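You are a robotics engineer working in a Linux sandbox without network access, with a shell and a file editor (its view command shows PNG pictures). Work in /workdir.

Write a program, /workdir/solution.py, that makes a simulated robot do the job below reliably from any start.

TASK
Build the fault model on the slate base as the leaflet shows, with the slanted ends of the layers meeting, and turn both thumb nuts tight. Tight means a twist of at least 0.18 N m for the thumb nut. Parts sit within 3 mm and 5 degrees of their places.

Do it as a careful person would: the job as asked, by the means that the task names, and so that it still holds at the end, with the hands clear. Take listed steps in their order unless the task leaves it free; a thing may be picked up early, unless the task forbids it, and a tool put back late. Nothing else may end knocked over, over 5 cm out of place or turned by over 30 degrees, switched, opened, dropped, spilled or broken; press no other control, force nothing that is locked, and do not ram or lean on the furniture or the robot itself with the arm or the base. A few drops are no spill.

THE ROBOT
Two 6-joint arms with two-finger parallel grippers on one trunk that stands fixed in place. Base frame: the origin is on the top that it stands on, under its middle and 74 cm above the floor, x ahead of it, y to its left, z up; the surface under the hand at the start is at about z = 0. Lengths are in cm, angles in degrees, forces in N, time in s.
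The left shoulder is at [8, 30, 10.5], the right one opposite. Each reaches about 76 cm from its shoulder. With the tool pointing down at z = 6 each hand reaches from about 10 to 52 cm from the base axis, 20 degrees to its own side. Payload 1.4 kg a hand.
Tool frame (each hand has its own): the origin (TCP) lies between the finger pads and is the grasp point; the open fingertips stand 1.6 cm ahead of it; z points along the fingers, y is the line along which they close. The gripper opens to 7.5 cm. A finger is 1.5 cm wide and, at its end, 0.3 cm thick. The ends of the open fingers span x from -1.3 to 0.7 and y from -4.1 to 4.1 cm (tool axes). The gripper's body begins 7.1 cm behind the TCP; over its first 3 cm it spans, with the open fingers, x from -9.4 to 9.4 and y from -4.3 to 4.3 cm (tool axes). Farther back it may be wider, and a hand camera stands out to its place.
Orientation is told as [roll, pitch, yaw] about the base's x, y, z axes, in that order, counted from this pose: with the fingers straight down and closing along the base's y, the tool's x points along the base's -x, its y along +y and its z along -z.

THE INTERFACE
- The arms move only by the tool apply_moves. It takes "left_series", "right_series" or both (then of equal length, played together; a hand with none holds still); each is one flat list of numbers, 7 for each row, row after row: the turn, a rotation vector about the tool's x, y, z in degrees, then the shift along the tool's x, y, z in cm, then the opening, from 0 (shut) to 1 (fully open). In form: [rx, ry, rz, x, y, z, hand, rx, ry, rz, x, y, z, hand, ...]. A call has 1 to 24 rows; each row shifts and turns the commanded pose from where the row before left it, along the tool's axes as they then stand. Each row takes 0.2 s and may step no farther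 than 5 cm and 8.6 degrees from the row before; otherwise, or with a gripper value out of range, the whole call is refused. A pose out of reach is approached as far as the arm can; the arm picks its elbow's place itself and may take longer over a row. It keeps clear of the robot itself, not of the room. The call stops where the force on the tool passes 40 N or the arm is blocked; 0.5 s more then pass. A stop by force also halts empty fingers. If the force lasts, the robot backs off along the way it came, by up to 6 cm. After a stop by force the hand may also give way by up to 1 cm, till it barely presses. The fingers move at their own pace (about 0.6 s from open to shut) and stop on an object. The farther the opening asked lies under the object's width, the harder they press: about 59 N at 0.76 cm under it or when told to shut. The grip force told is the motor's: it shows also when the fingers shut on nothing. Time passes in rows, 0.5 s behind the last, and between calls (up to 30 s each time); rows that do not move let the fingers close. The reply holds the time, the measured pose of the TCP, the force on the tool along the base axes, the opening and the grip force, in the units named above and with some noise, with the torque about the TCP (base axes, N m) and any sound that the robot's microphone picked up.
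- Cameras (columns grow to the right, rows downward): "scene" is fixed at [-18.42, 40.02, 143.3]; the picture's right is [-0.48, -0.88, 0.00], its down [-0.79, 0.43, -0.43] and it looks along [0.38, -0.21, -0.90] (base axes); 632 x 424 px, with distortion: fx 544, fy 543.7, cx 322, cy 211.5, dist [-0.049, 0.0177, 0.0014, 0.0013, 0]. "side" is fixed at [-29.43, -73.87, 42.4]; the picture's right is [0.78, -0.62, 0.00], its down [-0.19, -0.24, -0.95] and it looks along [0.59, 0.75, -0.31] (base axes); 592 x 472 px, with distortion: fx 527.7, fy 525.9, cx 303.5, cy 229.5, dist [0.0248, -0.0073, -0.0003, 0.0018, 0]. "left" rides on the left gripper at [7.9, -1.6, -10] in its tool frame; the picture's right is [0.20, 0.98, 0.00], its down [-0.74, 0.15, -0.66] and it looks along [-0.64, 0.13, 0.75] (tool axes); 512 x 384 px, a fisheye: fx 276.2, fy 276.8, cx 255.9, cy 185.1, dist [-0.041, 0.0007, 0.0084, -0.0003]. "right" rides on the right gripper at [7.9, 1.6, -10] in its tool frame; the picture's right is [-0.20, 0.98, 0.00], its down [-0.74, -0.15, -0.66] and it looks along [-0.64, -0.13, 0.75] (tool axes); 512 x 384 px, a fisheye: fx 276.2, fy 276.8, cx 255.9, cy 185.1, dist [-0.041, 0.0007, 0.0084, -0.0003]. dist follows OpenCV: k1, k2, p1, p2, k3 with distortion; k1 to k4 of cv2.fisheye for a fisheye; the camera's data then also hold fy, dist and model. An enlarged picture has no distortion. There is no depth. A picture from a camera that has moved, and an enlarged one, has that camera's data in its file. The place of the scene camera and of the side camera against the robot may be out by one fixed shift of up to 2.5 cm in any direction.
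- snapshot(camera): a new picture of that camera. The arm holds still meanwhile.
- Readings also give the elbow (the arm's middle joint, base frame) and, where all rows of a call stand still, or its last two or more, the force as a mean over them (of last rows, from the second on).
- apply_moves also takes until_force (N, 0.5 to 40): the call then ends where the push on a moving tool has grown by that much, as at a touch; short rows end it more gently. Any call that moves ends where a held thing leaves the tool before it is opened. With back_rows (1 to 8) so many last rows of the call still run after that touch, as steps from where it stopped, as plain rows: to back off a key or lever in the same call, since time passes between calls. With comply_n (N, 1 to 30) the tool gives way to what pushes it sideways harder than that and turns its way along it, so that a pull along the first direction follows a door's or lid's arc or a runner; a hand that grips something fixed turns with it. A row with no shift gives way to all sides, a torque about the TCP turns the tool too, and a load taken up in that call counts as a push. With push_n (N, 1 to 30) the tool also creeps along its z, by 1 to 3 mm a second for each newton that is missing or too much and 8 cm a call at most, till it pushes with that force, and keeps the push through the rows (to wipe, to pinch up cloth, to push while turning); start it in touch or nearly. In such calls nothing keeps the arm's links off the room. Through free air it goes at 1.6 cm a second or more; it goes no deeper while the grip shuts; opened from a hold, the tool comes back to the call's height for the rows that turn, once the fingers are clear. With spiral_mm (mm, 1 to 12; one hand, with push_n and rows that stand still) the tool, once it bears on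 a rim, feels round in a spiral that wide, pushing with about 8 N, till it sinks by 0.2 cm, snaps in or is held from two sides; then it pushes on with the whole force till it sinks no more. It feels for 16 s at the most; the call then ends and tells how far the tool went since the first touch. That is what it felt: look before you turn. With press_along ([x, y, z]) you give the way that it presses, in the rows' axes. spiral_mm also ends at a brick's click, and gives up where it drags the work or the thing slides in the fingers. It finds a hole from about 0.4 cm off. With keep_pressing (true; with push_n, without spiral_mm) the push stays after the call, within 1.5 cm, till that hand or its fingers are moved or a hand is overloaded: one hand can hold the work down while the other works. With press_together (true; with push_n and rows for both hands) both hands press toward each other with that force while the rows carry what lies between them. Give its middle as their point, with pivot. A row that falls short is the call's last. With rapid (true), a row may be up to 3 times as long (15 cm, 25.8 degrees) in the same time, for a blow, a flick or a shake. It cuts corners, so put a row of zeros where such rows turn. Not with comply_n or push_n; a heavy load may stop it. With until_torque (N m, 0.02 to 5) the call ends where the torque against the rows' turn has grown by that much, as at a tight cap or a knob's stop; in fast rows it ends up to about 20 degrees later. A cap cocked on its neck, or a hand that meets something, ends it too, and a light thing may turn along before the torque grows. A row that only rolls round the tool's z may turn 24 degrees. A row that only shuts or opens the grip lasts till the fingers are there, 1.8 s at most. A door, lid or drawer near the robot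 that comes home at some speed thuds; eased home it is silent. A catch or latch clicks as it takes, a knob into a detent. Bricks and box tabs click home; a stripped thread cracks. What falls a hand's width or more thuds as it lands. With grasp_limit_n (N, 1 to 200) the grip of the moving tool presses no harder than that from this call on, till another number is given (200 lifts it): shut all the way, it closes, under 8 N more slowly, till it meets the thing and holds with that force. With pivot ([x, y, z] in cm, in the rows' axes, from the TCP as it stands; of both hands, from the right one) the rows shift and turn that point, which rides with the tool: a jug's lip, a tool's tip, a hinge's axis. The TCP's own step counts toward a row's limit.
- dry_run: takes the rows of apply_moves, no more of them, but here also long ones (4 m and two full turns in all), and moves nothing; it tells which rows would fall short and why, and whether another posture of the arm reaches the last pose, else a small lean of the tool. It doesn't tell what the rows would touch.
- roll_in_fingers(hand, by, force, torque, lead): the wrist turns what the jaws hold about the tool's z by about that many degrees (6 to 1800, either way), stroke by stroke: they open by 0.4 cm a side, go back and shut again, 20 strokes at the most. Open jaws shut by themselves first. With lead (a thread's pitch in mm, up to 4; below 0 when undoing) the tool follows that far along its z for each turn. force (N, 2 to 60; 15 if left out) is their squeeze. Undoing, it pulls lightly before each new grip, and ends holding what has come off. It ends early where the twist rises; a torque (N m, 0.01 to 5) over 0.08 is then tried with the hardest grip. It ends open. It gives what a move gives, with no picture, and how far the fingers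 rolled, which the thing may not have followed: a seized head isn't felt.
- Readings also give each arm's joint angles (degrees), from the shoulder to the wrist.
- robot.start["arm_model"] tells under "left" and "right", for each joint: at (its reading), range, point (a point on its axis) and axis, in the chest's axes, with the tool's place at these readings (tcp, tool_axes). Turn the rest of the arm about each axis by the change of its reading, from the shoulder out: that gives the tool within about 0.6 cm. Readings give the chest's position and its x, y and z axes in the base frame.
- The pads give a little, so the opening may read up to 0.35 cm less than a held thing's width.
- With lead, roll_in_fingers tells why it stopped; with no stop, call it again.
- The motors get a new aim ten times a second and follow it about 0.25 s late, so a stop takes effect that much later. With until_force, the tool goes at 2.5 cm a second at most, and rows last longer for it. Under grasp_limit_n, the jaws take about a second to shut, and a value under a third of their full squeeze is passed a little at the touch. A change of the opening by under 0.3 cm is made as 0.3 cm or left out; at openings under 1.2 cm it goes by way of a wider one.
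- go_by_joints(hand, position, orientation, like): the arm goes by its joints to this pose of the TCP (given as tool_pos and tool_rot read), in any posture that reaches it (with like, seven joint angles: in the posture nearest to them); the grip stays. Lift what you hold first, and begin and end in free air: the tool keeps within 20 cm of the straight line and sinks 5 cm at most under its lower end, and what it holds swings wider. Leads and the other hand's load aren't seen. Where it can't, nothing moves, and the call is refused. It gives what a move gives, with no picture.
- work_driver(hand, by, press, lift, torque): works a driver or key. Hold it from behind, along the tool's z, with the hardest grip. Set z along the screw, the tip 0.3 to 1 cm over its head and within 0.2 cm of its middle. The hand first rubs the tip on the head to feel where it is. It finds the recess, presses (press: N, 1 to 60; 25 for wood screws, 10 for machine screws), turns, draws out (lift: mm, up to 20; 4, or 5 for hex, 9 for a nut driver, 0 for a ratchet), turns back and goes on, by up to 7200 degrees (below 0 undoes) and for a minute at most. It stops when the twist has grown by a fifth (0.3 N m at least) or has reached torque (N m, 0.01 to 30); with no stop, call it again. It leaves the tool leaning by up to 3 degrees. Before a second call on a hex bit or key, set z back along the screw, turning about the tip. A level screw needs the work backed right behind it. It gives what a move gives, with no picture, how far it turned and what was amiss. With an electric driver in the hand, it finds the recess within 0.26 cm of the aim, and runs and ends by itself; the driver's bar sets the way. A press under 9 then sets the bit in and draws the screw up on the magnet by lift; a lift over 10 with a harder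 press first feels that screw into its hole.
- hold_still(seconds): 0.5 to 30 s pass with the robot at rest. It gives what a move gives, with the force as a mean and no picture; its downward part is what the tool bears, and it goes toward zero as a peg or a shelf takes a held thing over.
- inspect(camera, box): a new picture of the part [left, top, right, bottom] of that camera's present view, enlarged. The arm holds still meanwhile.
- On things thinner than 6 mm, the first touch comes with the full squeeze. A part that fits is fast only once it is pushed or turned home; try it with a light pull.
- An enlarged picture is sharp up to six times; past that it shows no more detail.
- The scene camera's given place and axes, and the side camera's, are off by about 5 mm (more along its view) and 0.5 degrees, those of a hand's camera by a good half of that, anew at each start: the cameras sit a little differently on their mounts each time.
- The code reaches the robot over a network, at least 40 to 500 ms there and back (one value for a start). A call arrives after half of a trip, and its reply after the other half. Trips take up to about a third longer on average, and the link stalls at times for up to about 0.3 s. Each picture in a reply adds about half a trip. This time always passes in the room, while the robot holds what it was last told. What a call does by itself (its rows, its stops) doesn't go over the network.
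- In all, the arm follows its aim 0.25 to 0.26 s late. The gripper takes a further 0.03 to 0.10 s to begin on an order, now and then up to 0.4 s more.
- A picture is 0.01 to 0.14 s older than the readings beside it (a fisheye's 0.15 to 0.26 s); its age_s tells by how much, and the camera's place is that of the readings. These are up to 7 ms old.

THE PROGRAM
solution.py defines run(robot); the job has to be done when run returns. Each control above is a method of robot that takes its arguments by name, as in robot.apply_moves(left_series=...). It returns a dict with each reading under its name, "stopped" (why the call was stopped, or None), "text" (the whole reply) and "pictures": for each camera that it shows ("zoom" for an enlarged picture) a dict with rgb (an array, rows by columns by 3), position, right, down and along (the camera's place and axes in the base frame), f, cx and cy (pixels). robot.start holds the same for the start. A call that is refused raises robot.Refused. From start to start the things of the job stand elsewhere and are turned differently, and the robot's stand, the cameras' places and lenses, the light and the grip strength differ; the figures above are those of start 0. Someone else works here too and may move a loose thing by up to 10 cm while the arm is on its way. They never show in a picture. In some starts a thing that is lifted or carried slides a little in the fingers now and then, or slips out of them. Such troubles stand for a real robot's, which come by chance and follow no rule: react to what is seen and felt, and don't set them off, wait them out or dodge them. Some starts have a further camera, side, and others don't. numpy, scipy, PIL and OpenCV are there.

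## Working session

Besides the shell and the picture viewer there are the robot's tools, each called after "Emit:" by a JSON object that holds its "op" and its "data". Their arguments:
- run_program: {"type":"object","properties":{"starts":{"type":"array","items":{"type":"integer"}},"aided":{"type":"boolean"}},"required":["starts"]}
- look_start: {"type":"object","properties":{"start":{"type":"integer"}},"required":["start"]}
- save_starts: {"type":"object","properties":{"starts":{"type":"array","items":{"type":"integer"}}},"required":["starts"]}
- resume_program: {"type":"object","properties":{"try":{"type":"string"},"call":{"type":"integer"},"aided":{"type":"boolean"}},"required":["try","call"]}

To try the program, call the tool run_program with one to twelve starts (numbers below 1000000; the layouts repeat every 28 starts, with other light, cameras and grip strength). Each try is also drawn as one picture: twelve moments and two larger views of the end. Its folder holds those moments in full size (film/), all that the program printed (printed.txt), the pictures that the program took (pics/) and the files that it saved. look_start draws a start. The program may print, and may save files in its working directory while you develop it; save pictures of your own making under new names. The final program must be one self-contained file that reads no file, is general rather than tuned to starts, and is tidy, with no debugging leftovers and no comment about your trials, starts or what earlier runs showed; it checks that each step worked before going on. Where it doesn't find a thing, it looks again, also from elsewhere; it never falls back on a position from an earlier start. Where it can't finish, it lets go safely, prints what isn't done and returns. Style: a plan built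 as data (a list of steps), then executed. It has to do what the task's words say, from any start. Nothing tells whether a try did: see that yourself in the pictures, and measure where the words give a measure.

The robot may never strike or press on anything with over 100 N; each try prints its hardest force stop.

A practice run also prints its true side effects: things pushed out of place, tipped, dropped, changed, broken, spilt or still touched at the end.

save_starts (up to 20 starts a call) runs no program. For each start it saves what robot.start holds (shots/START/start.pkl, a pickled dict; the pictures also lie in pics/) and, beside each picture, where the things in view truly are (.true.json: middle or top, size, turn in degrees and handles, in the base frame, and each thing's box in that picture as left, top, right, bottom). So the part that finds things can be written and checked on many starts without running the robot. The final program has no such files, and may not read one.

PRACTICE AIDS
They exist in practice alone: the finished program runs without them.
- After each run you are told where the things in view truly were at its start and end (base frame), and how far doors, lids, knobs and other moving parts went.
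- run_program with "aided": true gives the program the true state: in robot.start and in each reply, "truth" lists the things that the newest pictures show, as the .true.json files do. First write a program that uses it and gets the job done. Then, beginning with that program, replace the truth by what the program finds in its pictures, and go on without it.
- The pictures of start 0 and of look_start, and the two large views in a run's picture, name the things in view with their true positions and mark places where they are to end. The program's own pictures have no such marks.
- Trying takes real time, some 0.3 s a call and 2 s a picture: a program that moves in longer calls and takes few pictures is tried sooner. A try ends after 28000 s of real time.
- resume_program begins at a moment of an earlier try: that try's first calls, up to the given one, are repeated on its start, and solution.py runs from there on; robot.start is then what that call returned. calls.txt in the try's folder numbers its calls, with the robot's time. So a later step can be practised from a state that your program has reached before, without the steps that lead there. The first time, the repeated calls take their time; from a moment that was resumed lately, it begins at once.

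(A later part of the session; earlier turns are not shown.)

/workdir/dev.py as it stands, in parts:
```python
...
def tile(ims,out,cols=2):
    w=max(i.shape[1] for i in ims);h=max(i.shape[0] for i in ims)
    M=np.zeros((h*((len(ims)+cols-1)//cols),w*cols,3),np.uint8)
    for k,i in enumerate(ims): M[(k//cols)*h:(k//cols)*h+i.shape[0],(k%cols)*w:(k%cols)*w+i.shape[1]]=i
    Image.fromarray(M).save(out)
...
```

View /workdir/pics/m.png

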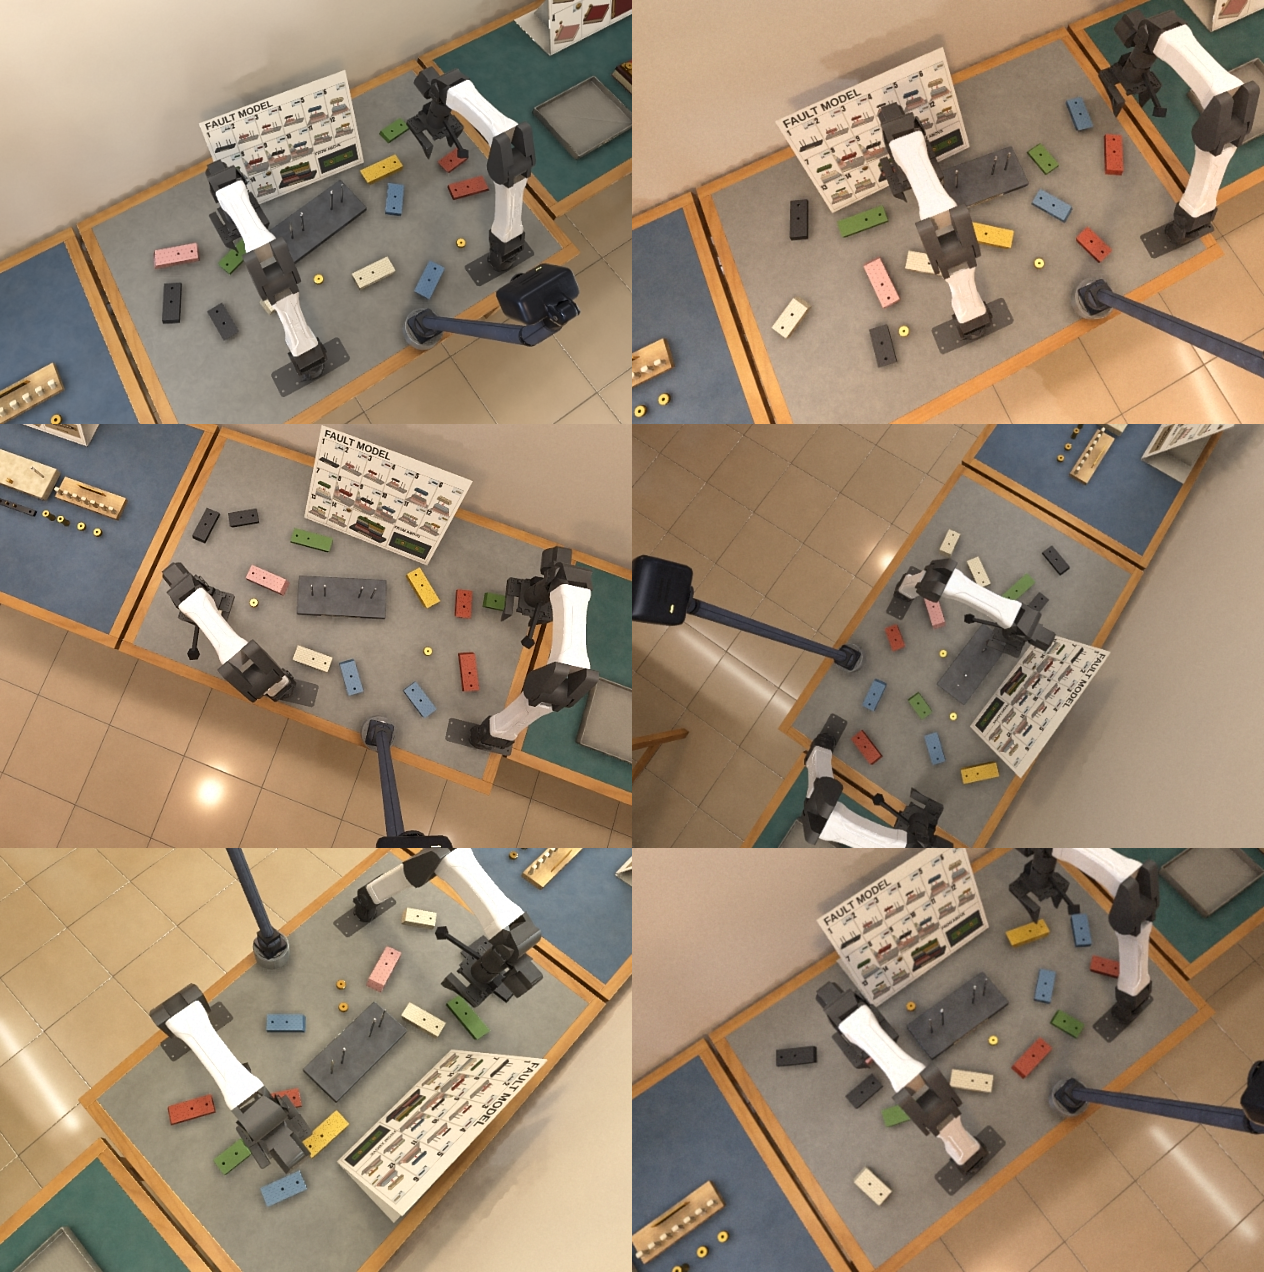

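Emit:
{"op": "run_program", "data": {"starts": [28,31,32,33,37,41,49,52,34,35,38,40], "aided": true}}

```text
start 28: the program ran to its end; ended at 24 s after 25 calls; force stops 0; side effects: none; picture: runs/019_start28/film.png
truly, at the start (base frame, cm): slate base middle [40.8, 9.0, 6.7], turned 100.0 degrees; pink layer middle [50.7, 48.9, 1.2], turned 72.0 degrees; red layer middle [28.9, -35.6, 0.8], turned -102.0 degrees; black layer middle [38.7, 55.0, 0.7], turned 155.0 degrees; blue layer middle [36.5, -14.4, 0.8], turned -37.0 degrees; cream layer middle [26.2, 29.0, 1.0], turned 100.0 degrees; green layer middle [56.9, -27.1, 0.7], turned 99.0 degrees; red layer middle [39.0, -36.7, 0.8], turned -81.0 degrees; black layer middle [27.3, 44.9, 0.7], turned 4.0 degrees; blue layer middle [10.6, -9.2, 0.8], turned -58.0 degrees; cream layer middle [19.7, 3.1, 1.0], turned 88.0 degrees; yellow layer middle [46.3, -15.7, 1.2], turned -91.0 degrees; green layer middle [43.0, 32.6, 0.7], turned 110.0 degrees; thumb nut middle [25.4, 17.1, 0.7], turned -114.0 degrees; thumb nut middle [15.4, -23.0, 0.7], turned -7.0 degrees; leaflet middle [62.7, 7.4, 13.3], turned -94.0 degrees
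truly, at the end (base frame, cm): slate base middle [40.8, 9.0, 6.7], turned 100.0 degrees; pink layer middle [50.7, 48.9, 1.2], turned 72.0 degrees; red layer middle [28.9, -35.6, 0.8], turned -102.0 degrees; black layer middle [38.7, 55.0, 0.7], turned 155.0 degrees; blue layer middle [36.5, -14.4, 0.8], turned -37.0 degrees; cream layer middle [26.2, 29.0, 1.0], turned 100.0 degrees; green layer middle [56.9, -27.1, 0.7], turned 99.0 degrees; red layer middle [39.0, -36.7, 0.8], turned -81.0 degrees; black layer middle [27.3, 44.9, 0.7], turned 4.0 degrees; blue layer middle [10.6, -9.2, 0.8], turned -58.0 degrees; cream layer middle [19.7, 3.1, 1.0], turned 88.0 degrees; yellow layer middle [46.3, -15.7, 1.2], turned -91.0 degrees; green layer middle [43.0, 32.6, 0.7], turned 110.0 degrees; thumb nut middle [25.4, 17.1, 0.7], turned -114.0 degrees; thumb nut middle [15.4, -23.0, 0.7], turned -7.0 degrees

start 31: the program ran to its end; ended at 22 s after 25 calls; force stops 0; side effects: none; picture: runs/019_start31/film.png
truly, at the start (base frame, cm): slate base middle [36.4, 7.2, 6.7], turned 91.0 degrees; pink layer middle [51.6, 40.2, 1.2], turned 170.0 degrees; red layer middle [24.9, -39.1, 0.8], turned 119.0 degrees; black layer middle [33.6, 36.7, 0.7], turned 164.0 degrees; blue layer middle [22.1, 1.5, 0.8], turned -24.0 degrees; cream layer middle [15.1, 52.5, 1.0], turned -61.0 degrees; green layer middle [43.5, -26.9, 0.7], turned -77.0 degrees; red layer middle [20.5, -11.6, 0.8], turned 107.0 degrees; black layer middle [36.4, 57.4, 0.7], turned -109.0 degrees; blue layer middle [42.8, -13.5, 0.8], turned 85.0 degrees; cream layer middle [47.3, 8.4, 1.0], turned 81.0 degrees; yellow layer middle [34.5, -17.3, 1.2], turned -82.0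 degrees; green layer middle [7.9, 13.2, 0.7], turned -24.0 degrees; thumb nut middle [26.1, 24.8, 0.7], turned -134.0 degrees; thumb nut middle [21.9, -20.1, 0.7], turned -20.0 degrees; leaflet middle [61.9, 7.8, 13.3], turned -90.0 degrees
truly, at the end (base frame, cm): slate base middle [36.4, 7.2, 6.7], turned 91.0 degrees; pink layer middle [51.6, 40.2, 1.2], turned 170.0 degrees; red layer middle [24.9, -39.1, 0.8], turned 119.0 degrees; black layer middle [33.6, 36.7, 0.7], turned 164.0 degrees; blue layer middle [22.1, 1.5, 0.8], turned -24.0 degrees; cream layer middle [15.1, 52.5, 1.0], turned -61.0 degrees; green layer middle [43.5, -26.9, 0.7], turned -77.0 degrees; red layer middle [20.5, -11.6, 0.8], turned 107.0 degrees; black layer middle [36.4, 57.4, 0.7], turned -109.0 degrees; blue layer middle [42.8, -13.5, 0.8], turned 85.0 degrees; cream layer middle [47.3, 8.4, 1.0], turned 81.0 degrees; yellow layer middle [34.5, -17.3, 1.2], turned -82.0 degrees; green layer middle [7.9, 13.2, 0.7], turned -24.0 degrees; thumb nut middle [26.1, 24.8, 0.7], turned -134.0 degrees; thumb nut middle [21.9, -20.1, 0.7], turned -20.0 degrees

start 32: the program ran to its end; ended at 19 s after 25 calls; force stops 0; side effects: none; picture: runs/019_start32/film.png
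truly, at the start (base frame, cm): slate base middle [40.4, 14.2, 6.7], turned -92.0 degrees; pink layer middle [25.2, 47.0, 1.2], turned 5.0 degrees; red layer middle [32.7, -25.1, 0.8], turned 152.0 degrees; black layer middle [49.4, 61.6, 0.7], turned 162.0 degrees; blue layer middle [26.0, -2.3, 0.8], turned -145.0 degrees; cream layer middle [25.7, 70.8, 1.0], turned -56.0 degrees; green layer middle [39.6, -6.3, 0.7], turned 12.0 degrees; red layer middle [12.2, -7.3, 0.8], turned -161.0 degrees; black layer middle [10.3, 52.2, 0.7], turned 174.0 degrees; blue layer middle [47.7, -22.3, 0.8], turned -9.0 degrees; cream layer middle [24.6, 34.3, 1.0], turned -123.0 degrees; yellow layer middle [25.2, 16.9, 1.2], turned 54.0 degrees; green layer middle [42.1, 46.0, 0.7], turned -92.0 degrees; thumb nut middle [11.4, 46.1, 0.7], turned 84.0 degrees; thumb nut middle [13.4, 8.1, 0.7], turned 39.0 degrees; leaflet middle [58.9, 32.6, 13.3], turned -86.0 degrees
truly, at the end (base frame, cm): slate base middle [40.4, 14.2, 6.7], turned -92.0 degrees; pink layer middle [25.2, 47.0, 1.2], turned 5.0 degrees; red layer middle [32.7, -25.1, 0.8], turned 152.0 degrees; black layer middle [49.4, 61.6, 0.7], turned 162.0 degrees; blue layer middle [26.0, -2.3, 0.8], turned -145.0 degrees; cream layer middle [25.7, 70.8, 1.0], turned -56.0 degrees; green layer middle [39.6, -6.3, 0.7], turned 12.0 degrees; red layer middle [12.2, -7.3, 0.8], turned -161.0 degrees; black layer middle [10.3, 52.2, 0.7], turned 174.0 degrees; blue layer middle [47.7, -22.3, 0.8], turned -9.0 degrees; cream layer middle [24.6, 34.3, 1.0], turned -123.0 degrees; yellow layer middle [25.2, 16.9, 1.2], turned 54.0 degrees; green layer middle [42.1, 46.0, 0.7], turned -92.0 degrees; thumb nut middle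 [11.4, 46.1, 0.7], turned 84.0 degrees; thumb nut middle [13.4, 8.1, 0.7], turned 39.0 degrees

start 33: the program ran to its end; ended at 20 s after 25 calls; force stops 0; side effects: none; picture: runs/019_start33/film.png
truly, at the start (base frame, cm): slate base middle [37.2, 19.8, 6.7], turned -79.0 degrees; pink layer middle [37.0, 43.3, 1.2], turned -100.0 degrees; red layer middle [24.2, -22.7, 0.8], turned 18.0 degrees; black layer middle [50.1, 67.7, 0.7], turned 170.0 degrees; blue layer middle [14.1, 11.3, 0.8], turned 30.0 degrees; cream layer middle [26.3, 57.2, 1.0], turned 73.0 degrees; green layer middle [47.5, -27.7, 0.7], turned 92.0 degrees; red layer middle [44.2, -17.3, 0.8], turned 7.0 degrees; black layer middle [55.4, 56.6, 0.7], turned -67.0 degrees; blue layer middle [12.4, -10.1, 0.8], turned 50.0 degrees; cream layer middle [16.6, 23.8, 1.0], turned -96.0 degrees; yellow layer middle [45.9, -3.9, 1.2], turned 42.0 degrees; green layer middle [53.2, 33.3, 0.7], turned 88.0 degrees; thumb nut middle [29.1, 45.7, 0.7], turned -40.0 degrees; thumb nut middle [27.2, -9.4, 0.7], turned 91.0 degrees
truly, at the end (base frame, cm): slate base middle [37.2, 19.8, 6.7], turned -79.0 degrees; pink layer middle [37.0, 43.3, 1.2], turned -100.0 degrees; red layer middle [24.2, -22.7, 0.8], turned 18.0 degrees; black layer middle [50.1, 67.7, 0.7], turned 170.0 degrees; blue layer middle [14.1, 11.3, 0.8], turned 30.0 degrees; cream layer middle [26.3, 57.2, 1.0], turned 73.0 degrees; green layer middle [47.5, -27.7, 0.7], turned 92.0 degrees; red layer middle [44.2, -17.3, 0.8], turned 7.0 degrees; black layer middle [55.4, 56.6, 0.7], turned -67.0 degrees; blue layer middle [12.4, -10.1, 0.8], turned 50.0 degrees; cream layer middle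 [16.6, 23.8, 1.0], turned -96.0 degrees; yellow layer middle [45.9, -3.9, 1.2], turned 42.0 degrees; green layer middle [53.2, 33.3, 0.7], turned 88.0 degrees; thumb nut middle [29.1, 45.7, 0.7], turned -40.0 degrees; thumb nut middle [27.2, -9.4, 0.7], turned 91.0 degrees

start 37: the program ran to its end; ended at 22 s after 25 calls; force stops 0; side effects: none; picture: runs/019_start37/film.png
truly, at the start (base frame, cm): slate base middle [39.4, 17.9, 6.7], turned -100.0 degrees; pink layer middle [18.4, 28.7, 1.2], turned -46.0 degrees; red layer middle [19.6, -24.6, 0.8], turned -24.0 degrees; black layer middle [49.8, 65.9, 0.7], turned -26.0 degrees; blue layer middle [13.4, -7.4, 0.8], turned 92.0 degrees; cream layer middle [11.8, 53.6, 1.0], turned -87.0 degrees; green layer middle [29.3, -3.6, 0.7], turned 153.0 degrees; red layer middle [10.4, 13.5, 0.8], turned 138.0 degrees; black layer middle [50.4, 46.9, 0.7], turned 77.0 degrees; blue layer middle [40.5, -14.0, 0.8], turned -46.0 degrees; cream layer middle [26.3, 48.3, 1.0], turned -40.0 degrees; yellow layer middle [57.7, -14.1, 1.2], turned -141.0 degrees; green layer middle [42.0, 49.5, 0.7], turned -111.0 degrees; thumb nut middle [41.3, -1.5, 0.7], turned -23.0 degrees; thumb nut middle [28.3, 16.2, 0.7], turned 20.0 degrees; leaflet middle [61.4, 16.8, 13.3], turned -101.0 degrees
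truly, at the end (base frame, cm): slate base middle [39.4, 17.9, 6.7], turned -100.0 degrees; pink layer middle [18.4, 28.7, 1.2], turned -46.0 degrees; red layer middle [19.6, -24.6, 0.8], turned -24.0 degrees; black layer middle [49.8, 65.9, 0.7], turned -26.0 degrees; blue layer middle [13.4, -7.4, 0.8], turned 92.0 degrees; cream layer middle [11.8, 53.6, 1.0], turned -87.0 degrees; green layer middle [29.3, -3.6, 0.7], turned 153.0 degrees; red layer middle [10.4, 13.5, 0.8], turned 138.0 degrees; black layer middle [50.4, 46.9, 0.7], turned 77.0 degrees; blue layer middle [40.5, -14.0, 0.8], turned -46.0 degrees; cream layer middle [26.3, 48.3, 1.0], turned -40.0 degrees; yellow layer middle [57.7, -14.1, 1.2], turned -141.0 degrees; green layer middle [42.0, 49.5, 0.7], turned -111.0 degrees; thumb nut middle [41.3, -1.5, 0.7], turned -23.0 degrees; thumb nut middle [28.3, 16.2, 0.7], turned 20.0 degrees

start 41: the program ran to its end; ended at 24 s after 25 calls; force stops 0; side effects: none; picture: runs/019_start41/film.png
truly, at the start (base frame, cm): slate base middle [37.5, -0.8, 6.7], turned -84.0 degrees; pink layer middle [24.2, 21.0, 1.2], turned -67.0 degrees; red layer middle [23.2, -43.2, 0.8], turned -112.0 degrees; black layer middle [47.3, 42.6, 0.7], turned 7.0 degrees; blue layer middle [19.8, -10.1, 0.8], turned 51.0 degrees; cream layer middle [17.9, 40.3, 1.0], turned -140.0 degrees; green layer middle [39.3, -41.4, 0.7], turned 90.0 degrees; red layer middle [36.0, -23.6, 0.8], turned 62.0 degrees; black layer middle [36.1, 46.3, 0.7], turned 89.0 degrees; blue layer middle [53.0, -36.5, 0.8], turned 75.0 degrees; cream layer middle [42.3, 18.8, 1.0], turned 18.0 degrees; yellow layer middle [49.2, -20.9, 1.2], turned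 -87.0 degrees; green layer middle [49.3, 29.1, 0.7], turned 175.0 degrees; thumb nut middle [20.3, 8.6, 0.7], turned -5.0 degrees; thumb nut middle [25.9, 4.7, 0.7], turned 43.0 degrees; leaflet middle [64.2, -1.0, 13.3], turned -86.0 degrees
truly, at the end (base frame, cm): slate base middle [37.5, -0.8, 6.7], turned -84.0 degrees; pink layer middle [24.2, 21.0, 1.2], turned -67.0 degrees; red layer middle [23.2, -43.2, 0.8], turned -112.0 degrees; black layer middle [47.3, 42.6, 0.7], turned 7.0 degrees; blue layer middle [19.8, -10.1, 0.8], turned 51.0 degrees; cream layer middle [17.9, 40.3, 1.0], turned -140.0 degrees; green layer middle [39.3, -41.4, 0.7], turned 90.0 degrees; red layer middle [36.0, -23.6, 0.8], turned 62.0 degrees; black layer middle [36.1, 46.3, 0.7], turned 89.0 degrees; blue layer middle [53.0, -36.5, 0.8], turned 75.0 degrees; cream layer middle [42.3, 18.8, 1.0], turned 18.0 degrees; yellow layer middle [49.2, -20.9, 1.2], turned -87.0 degrees; green layer middle [49.3, 29.1, 0.7], turned 175.0 degrees; thumb nut middle [20.3, 8.6, 0.7], turned -5.0 degrees; thumb nut middle [25.9, 4.7, 0.7], turned 43.0 degrees

start 49: the program ran to its end; ended at 21 s after 25 calls; force stops 0; side effects: none; picture: runs/019_start49/film.png
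truly, at the start (base frame, cm): slate base middle [40.3, -11.6, 6.7], turned 106.0 degrees; pink layer middle [28.5, 13.4, 1.2], turned 64.0 degrees; red layer middle [49.9, -53.0, 0.8], turned 22.0 degrees; black layer middle [49.8, 23.0, 0.7], turned 144.0 degrees; blue layer middle [22.6, -10.8, 0.8], turned -7.0 degrees; cream layer middle [16.2, 22.9, 1.0], turned 87.0 degrees; green layer middle [14.7, -44.6, 0.7], turned 162.0 degrees; red layer middle [25.2, -22.5, 0.8], turned -7.0 degrees; black layer middle [33.3, 32.8, 0.7], turned 94.0 degrees; blue layer middle [34.6, -46.8, 0.8], turned -79.0 degrees; cream layer middle [14.4, 8.4, 1.0], turned -28.0 degrees; yellow layer middle [45.3, -40.5, 1.2], turned 95.0 degrees; green layer middle [37.7, 16.4, 0.7], turned -84.0 degrees; thumb nut middle [21.8, -32.3, 0.7], turned 42.0 degrees; thumb nut middle [13.4, -21.3, 0.7], turned 8.0 degrees; leaflet middle [61.5, -8.6, 13.3], turned -83.0 degrees
truly, at the end (base frame, cm): slate base middle [40.3, -11.6, 6.7], turned 106.0 degrees; pink layer middle [28.5, 13.4, 1.2], turned 64.0 degrees; red layer middle [49.9, -53.0, 0.8], turned 22.0 degrees; black layer middle [49.8, 23.0, 0.7], turned 144.0 degrees; blue layer middle [22.6, -10.8, 0.8], turned -7.0 degrees; cream layer middle [16.2, 22.9, 1.0], turned 87.0 degrees; green layer middle [14.7, -44.6, 0.7], turned 162.0 degrees; red layer middle [25.2, -22.5, 0.8], turned -7.0 degrees; black layer middle [33.3, 32.8, 0.7], turned 94.0 degrees; blue layer middle [34.6, -46.8, 0.8], turned -79.0 degrees; cream layer middle [14.4, 8.4, 1.0], turned -28.0 degrees; yellow layer middle [45.3, -40.5, 1.2], turned 95.0 degrees; green layer middle [37.7, 16.4, 0.7], turned -84.0 degrees; thumb nut middle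 [21.8, -32.3, 0.7], turned 42.0 degrees; thumb nut middle [13.4, -21.3, 0.7], turned 8.0 degrees; plaster spine middle [23.9, 67.2, 3.0], turned -83.0 degrees

start 52: the program ran to its end; ended at 28 s after 25 calls; force stops 0; side effects: none; picture: runs/019_start52/film.png
truly, at the start (base frame, cm): slate base middle [37.1, 5.5, 6.7], turned -95.0 degrees; pink layer middle [46.1, 28.3, 1.2], turned -83.0 degrees; red layer middle [14.4, -0.9, 0.8], turned 93.0 degrees; black layer middle [58.6, 46.2, 0.7], turned -126.0 degrees; blue layer middle [27.0, -19.1, 0.8], turned -55.0 degrees; cream layer middle [18.4, 52.7, 1.0], turned 7.0 degrees; green layer middle [14.6, -15.3, 0.7], turned 15.0 degrees; red layer middle [19.1, -36.3, 0.8], turned -149.0 degrees; black layer middle [38.4, 38.7, 0.7], turned -91.0 degrees; blue layer middle [32.0, -39.9, 0.8], turned 142.0 degrees; cream layer middle [20.8, 15.7, 1.0], turned -141.0 degrees; yellow layer middle [42.0, -26.8, 1.2], turned -111.0 degrees; green layer middle [26.5, 33.8, 0.7], turned -115.0 degrees; thumb nut middle [47.9, 13.5, 0.7], turned 88.0 degrees; thumb nut middle [25.1, 3.5, 0.7], turned 180.0 degrees; leaflet middle [62.7, -0.2, 13.3], turned -94.0 degrees
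truly, at the end (base frame, cm): slate base middle [37.1, 5.5, 6.7], turned -95.0 degrees; pink layer middle [46.1, 28.3, 1.2], turned -83.0 degrees; red layer middle [14.4, -0.9, 0.8], turned 93.0 degrees; black layer middle [58.6, 46.2, 0.7], turned -126.0 degrees; blue layer middle [27.0, -19.1, 0.8], turned -55.0 degrees; cream layer middle [18.4, 52.7, 1.0], turned 7.0 degrees; green layer middle [14.6, -15.3, 0.7], turned 15.0 degrees; red layer middle [19.1, -36.3, 0.8], turned -149.0 degrees; black layer middle [38.4, 38.7, 0.7], turned -91.0 degrees; blue layer middle [32.0, -39.9, 0.8], turned 142.0 degrees; cream layer middle [20.8, 15.7, 1.0], turned -141.0 degrees; yellow layer middle [42.0, -26.8, 1.2], turned -111.0 degrees; green layer middle [26.5, 33.8, 0.7], turned -115.0 degrees; thumb nut middle [47.9, 13.5, 0.7], turned 88.0 degrees; thumb nut middle [25.1, 3.5, 0.7], turned 180.0 degrees

start 34: the program ran to its end; ended at 22 s after 25 calls; force stops 0; side effects: none; picture: runs/019_start34/film.png
truly, at the start (base frame, cm): slate base middle [35.6, 10.3, 6.7], turned -91.0 degrees; pink layer middle [38.4, 33.0, 1.2], turned -12.0 degrees; red layer middle [50.9, -40.9, 0.8], turned 111.0 degrees; black layer middle [51.9, 44.6, 0.7], turned 108.0 degrees; blue layer middle [27.4, -9.4, 0.8], turned 14.0 degrees; cream layer middle [17.7, 48.0, 1.0], turned 20.0 degrees; green layer middle [15.2, -22.5, 0.7], turned -179.0 degrees; red layer middle [51.4, -21.7, 0.8], turned -114.0 degrees; black layer middle [23.4, 35.2, 0.7], turned -161.0 degrees; blue layer middle [32.5, -20.9, 0.8], turned -97.0 degrees; cream layer middle [14.0, 15.6, 1.0], turned 121.0 degrees; yellow layer middle [21.8, -35.1, 1.2],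 turned 27.0 degrees; green layer middle [46.6, 20.7, 0.7], turned -89.0 degrees; thumb nut middle [39.9, 40.0, 0.7], turned 16.0 degrees; thumb nut middle [42.7, -10.8, 0.7], turned 176.0 degrees; leaflet middle [60.9, 7.9, 13.3], turned -93.0 degrees
truly, at the end (base frame, cm): slate base middle [35.6, 10.3, 6.7], turned -91.0 degrees; pink layer middle [38.4, 33.0, 1.2], turned -12.0 degrees; red layer middle [50.9, -40.9, 0.8], turned 111.0 degrees; black layer middle [51.9, 44.6, 0.7], turned 108.0 degrees; blue layer middle [27.4, -9.4, 0.8], turned 14.0 degrees; cream layer middle [17.7, 48.0, 1.0], turned 20.0 degrees; green layer middle [15.2, -22.5, 0.7], turned -179.0 degrees; red layer middle [51.4, -21.7, 0.8], turned -114.0 degrees; black layer middle [23.4, 35.2, 0.7], turned -161.0 degrees; blue layer middle [32.5, -20.9, 0.8], turned -97.0 degrees; cream layer middle [14.0, 15.6, 1.0], turned 121.0 degrees; yellow layer middle [21.8, -35.1, 1.2], turned 27.0 degrees; green layer middle [46.6, 20.7, 0.7], turned -89.0 degrees; thumb nut middle [39.9, 40.0, 0.7], turned 16.0 degrees; thumb nut middle [42.7, -10.8, 0.7], turned 176.0 degrees

start 35: the program ran to its end; ended at 23 s after 25 calls; force stops 0; side effects: none; picture: runs/019_start35/film.png
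truly, at the start (base frame, cm): slate base middle [36.9, -13.8, 6.7], turned -82.0 degrees; pink layer middle [44.4, 10.5, 1.2], turned 16.0 degrees; red layer middle [45.4, -55.2, 0.8], turned -154.0 degrees; black layer middle [52.7, 25.7, 0.7], turned -140.0 degrees; blue layer middle [35.3, -43.3, 0.8], turned -59.0 degrees; cream layer middle [12.6, 8.5, 1.0], turned 20.0 degrees; green layer middle [22.6, -35.7, 0.7], turned 69.0 degrees; red layer middle [47.3, -39.3, 0.8], turned 130.0 degrees; black layer middle [28.4, 34.4, 0.7], turned 9.0 degrees; blue layer middle [22.0, -48.3, 0.8], turned 0.0 degrees; cream layer middle [31.0, 7.5, 1.0], turned 66.0 degrees; yellow layer middle [21.5, -15.7, 1.2], turned 175.0 degrees; green layer middle [20.6, -4.4, 0.7], turned 0.0 degrees; thumb nut middle [10.1, -9.3, 0.7], turned -27.0 degrees; thumb nut middle [50.7, -14.9, 0.7], turned -175.0 degrees; leaflet middle [64.8, -14.5, 13.3], turned -87.0 degrees
truly, at the end (base frame, cm): slate base middle [36.9, -13.8, 6.7], turned -82.0 degrees; pink layer middle [44.4, 10.5, 1.2], turned 16.0 degrees; red layer middle [45.4, -55.2, 0.8], turned -154.0 degrees; black layer middle [52.7, 25.7, 0.7], turned -140.0 degrees; blue layer middle [35.3, -43.3, 0.8], turned -59.0 degrees; cream layer middle [12.6, 8.5, 1.0], turned 20.0 degrees; green layer middle [22.6, -35.7, 0.7], turned 69.0 degrees; red layer middle [47.3, -39.3, 0.8], turned 130.0 degrees; black layer middle [28.4, 34.4, 0.7], turned 9.0 degrees; blue layer middle [22.0, -48.3, 0.8], turned 0.0 degrees; cream layer middle [31.0, 7.5, 1.0], turned 66.0 degrees; yellow layer middle [21.5, -15.7, 1.2], turned 175.0 degrees; green layer middle [20.6, -4.4, 0.7], turned 0.0 degrees; thumb nut middle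 [10.1, -9.3, 0.7], turned -27.0 degrees; thumb nut middle [50.7, -14.9, 0.7], turned -175.0 degrees

start 38: the program ran to its end; ended at 28 s after 25 calls; force stops 0; side effects: none; picture: runs/019_start38/film.png
truly, at the start (base frame, cm): slate base middle [33.2, -19.2, 6.7], turned -87.0 degrees; pink layer middle [52.8, 12.7, 1.2], turned 71.0 degrees; red layer middle [26.1, -52.3, 0.8], turned 166.0 degrees; black layer middle [50.8, 29.9, 0.7], turned 38.0 degrees; blue layer middle [42.0, -42.5, 0.8], turned -13.0 degrees; cream layer middle [33.6, 7.3, 1.0], turned 23.0 degrees; green layer middle [53.8, -51.7, 0.7], turned 4.0 degrees; red layer middle [20.0, -32.9, 0.8], turned 46.0 degrees; black layer middle [32.0, 22.1, 0.7], turned -68.0 degrees; blue layer middle [17.2, -43.8, 0.8], turned -165.0 degrees; cream layer middle [16.5, 3.3, 1.0], turned 65.0 degrees; yellow layer middle [21.2, -13.8, 1.2], turned 89.0 degrees; green layer middle [44.4, 3.3, 0.7], turned -86.0 degrees; thumb nut middle [46.9, -32.3, 0.7], turned 85.0 degrees; thumb nut middle [48.3, -21.4, 0.7], turned 146.0 degrees; leaflet middle [64.7, -17.7, 13.3], turned -93.0 degrees
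truly, at the end (base frame, cm): slate base middle [33.2, -19.2, 6.7], turned -87.0 degrees; pink layer middle [52.8, 12.7, 1.2], turned 71.0 degrees; red layer middle [26.1, -52.3, 0.8], turned 166.0 degrees; black layer middle [50.8, 29.9, 0.7], turned 38.0 degrees; blue layer middle [42.0, -42.5, 0.8], turned -13.0 degrees; cream layer middle [33.6, 7.3, 1.0], turned 23.0 degrees; green layer middle [53.8, -51.7, 0.7], turned 4.0 degrees; red layer middle [20.0, -32.9, 0.8], turned 46.0 degrees; black layer middle [32.0, 22.1, 0.7], turned -68.0 degrees; blue layer middle [17.2, -43.8, 0.8], turned -165.0 degrees; cream layer middle [16.5, 3.3, 1.0], turned 65.0 degrees; yellow layer middle [21.2, -13.8, 1.2], turned 89.0 degrees; green layer middle [44.4, 3.3, 0.7], turned -86.0 degrees; thumb nut middle [46.9, -32.3, 0.7], turned 85.0 degrees; thumb nut middle [48.3, -21.4, 0.7], turned 146.0 degrees

start 40: the program ran to its end; ended at 19 s after 25 calls; force stops 0; side effects: none; picture: runs/019_start40/film.png
truly, at the start (base frame, cm): slate base middle [38.9, 6.8, 6.7], turned -89.0 degrees; pink layer middle [36.3, 33.6, 1.2], turned -85.0 degrees; red layer middle [24.4, -39.0, 0.8], turned 41.0 degrees; black layer middle [60.0, 43.9, 0.7], turned -56.0 degrees; blue layer middle [34.4, -25.6, 0.8], turned -91.0 degrees; cream layer middle [18.7, 43.0, 1.0], turned -42.0 degrees; green layer middle [27.3, -11.8, 0.7], turned 178.0 degrees; red layer middle [24.3, 12.9, 0.8], turned 102.0 degrees; black layer middle [46.3, 43.5, 0.7], turned 111.0 degrees; blue layer middle [13.1, -11.6, 0.8], turned 129.0 degrees; cream layer middle [25.0, 27.2, 1.0], turned -69.0 degrees; yellow layer middle [53.1, -17.9, 1.2], turned 161.0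 degrees; green layer middle [7.4, 13.3, 0.7], turned 46.0 degrees; thumb nut middle [42.7, 29.8, 0.7], turned 20.0 degrees; thumb nut middle [27.1, -1.5, 0.7], turned 87.0 degrees; leaflet middle [64.5, 12.3, 13.3], turned -83.0 degrees
truly, at the end (base frame, cm): slate base middle [38.9, 6.8, 6.7], turned -89.0 degrees; pink layer middle [36.3, 33.6, 1.2], turned -85.0 degrees; red layer middle [24.4, -39.0, 0.8], turned 41.0 degrees; black layer middle [60.0, 43.9, 0.7], turned -56.0 degrees; blue layer middle [34.4, -25.6, 0.8], turned -91.0 degrees; cream layer middle [18.7, 43.0, 1.0], turned -42.0 degrees; green layer middle [27.3, -11.8, 0.7], turned 178.0 degrees; red layer middle [24.3, 12.9, 0.8], turned 102.0 degrees; black layer middle [46.3, 43.5, 0.7], turned 111.0 degrees; blue layer middle [13.1, -11.6, 0.8], turned 129.0 degrees; cream layer middle [25.0, 27.2, 1.0], turned -69.0 degrees; yellow layer middle [53.1, -17.9, 1.2], turned 161.0 degrees; green layer middle [7.4, 13.3, 0.7], turned 46.0 degrees; thumb nut middle [42.7, 29.8, 0.7], turned 20.0 degrees; thumb nut middle [27.1, -1.5, 0.7], turned 87.0 degrees
```

```bash
cd /workdir; for d in runs/0{19,2?,30}_*; do echo $d; cat $d/log.txt; done
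```

```text
runs/019_start28
real 1798987397.267865 1798987420.9013135 23.9
runs/019_start31
real 1798987376.868964 1798987402.9282923 22.2
runs/019_start32
real 1798987379.5621836 1798987406.854402 19.0
runs/019_start33
real 1798987366.4340332 1798987392.0025587 20.3
runs/019_start34
real 1798987396.2428608 1798987418.5830886 21.5
runs/019_start35
real 1798987392.9340208 1798987417.325984 22.9
runs/019_start37
real 1798987366.623587 1798987389.478917 21.9
runs/019_start38
real 1798987379.9068315 1798987409.3489819 27.5
runs/019_start40
real 1798987390.8853486 1798987412.0017214 19.3
runs/019_start41
real 1798987365.7068968 1798987390.0947025 23.2
runs/019_start49
real 1798987367.099632 1798987392.6678271 20.5
runs/019_start52
real 1798987382.0215333 1798987408.9620805 27.0
runs/02?_*
runs/030_*cat: 'runs/02?_*/log.txt': No such file or directory
cat: 'runs/030_*/log.txt': No such file or directory
```

```bash
cd /workdir && python3 -c "
from dev import *
D={s:pickle.load(open(f'runs/019_start{s}/data.pkl','rb')) for s in [28, 31, 32, 33, 37, 41, 49, 52, 34, 35, 38, 40]}
tile([D[s]['views'][0]['scene']['rgb'] for s in list(D)],'pics/m.png',3)
tile([D[s]['views'][1]['scene']['rgb'] for s in list(D)],'pics/m2.png',3)
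print({s:(D[s]['views'][0]['scene']['rgb'].shape,D[s]['views'][0]['scene']['position'],D[s]['views'][0]['scene']['f'],list(D[s]['start']['pictures'])) for s in D})
"
```

```text
{28: ((424, 632, 3), array([ -8.94,  42.12, 145.44]), 540.6, ['scene', 'right', 'left', 'side']), 31: ((424, 632, 3), array([ 27.45,  29.1 , 150.74]), 500.4, ['scene', 'right', 'left', 'side']), 32: ((424, 632, 3), array([-14.79,  32.5 , 143.19]), 544.0, ['scene', 'right', 'left', 'side']), 33: ((424, 632, 3), array([-13.62,   5.2 , 151.92]), 544.0, ['scene', 'right', 'left', 'side']), 37: ((424, 632, 3), array([ -2.35,  44.1 , 141.29]), 544.0, ['scene', 'right', 'left', 'side']), 41: ((424, 632, 3), array([ 15.27, -38.81, 141.09]), 451.7, ['scene', 'right', 'left', 'side']), 49: ((424, 632, 3), array([-31.24, -19.69, 142.33]), 544.0, ['scene', 'right', 'left', 'side']), 52: ((424, 632, 3), array([  4.22,   9.37, 115.86]), 470.5, ['scene', 'right', 'left', 'side']), 34: ((424, 632, 3), array([ -4.43,  34.21, 113.09]), 522.5, ['scene', 'right', 'left', 'side']), 35: ((424, 632, 3), array([ 48.08, -26.61, 112.48]), 451.1, ['scene', 'right', 'left', 'side']), 38: ((424, 632, 3), array([ 51.39, -29.55, 149.04]), 484.7, ['scene', 'right', 'left', 'side']), 40: ((424, 632, 3), array([  6.32,  11.18, 114.38]), 380.8, ['scene', 'right', 'left', 'side'])}
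```

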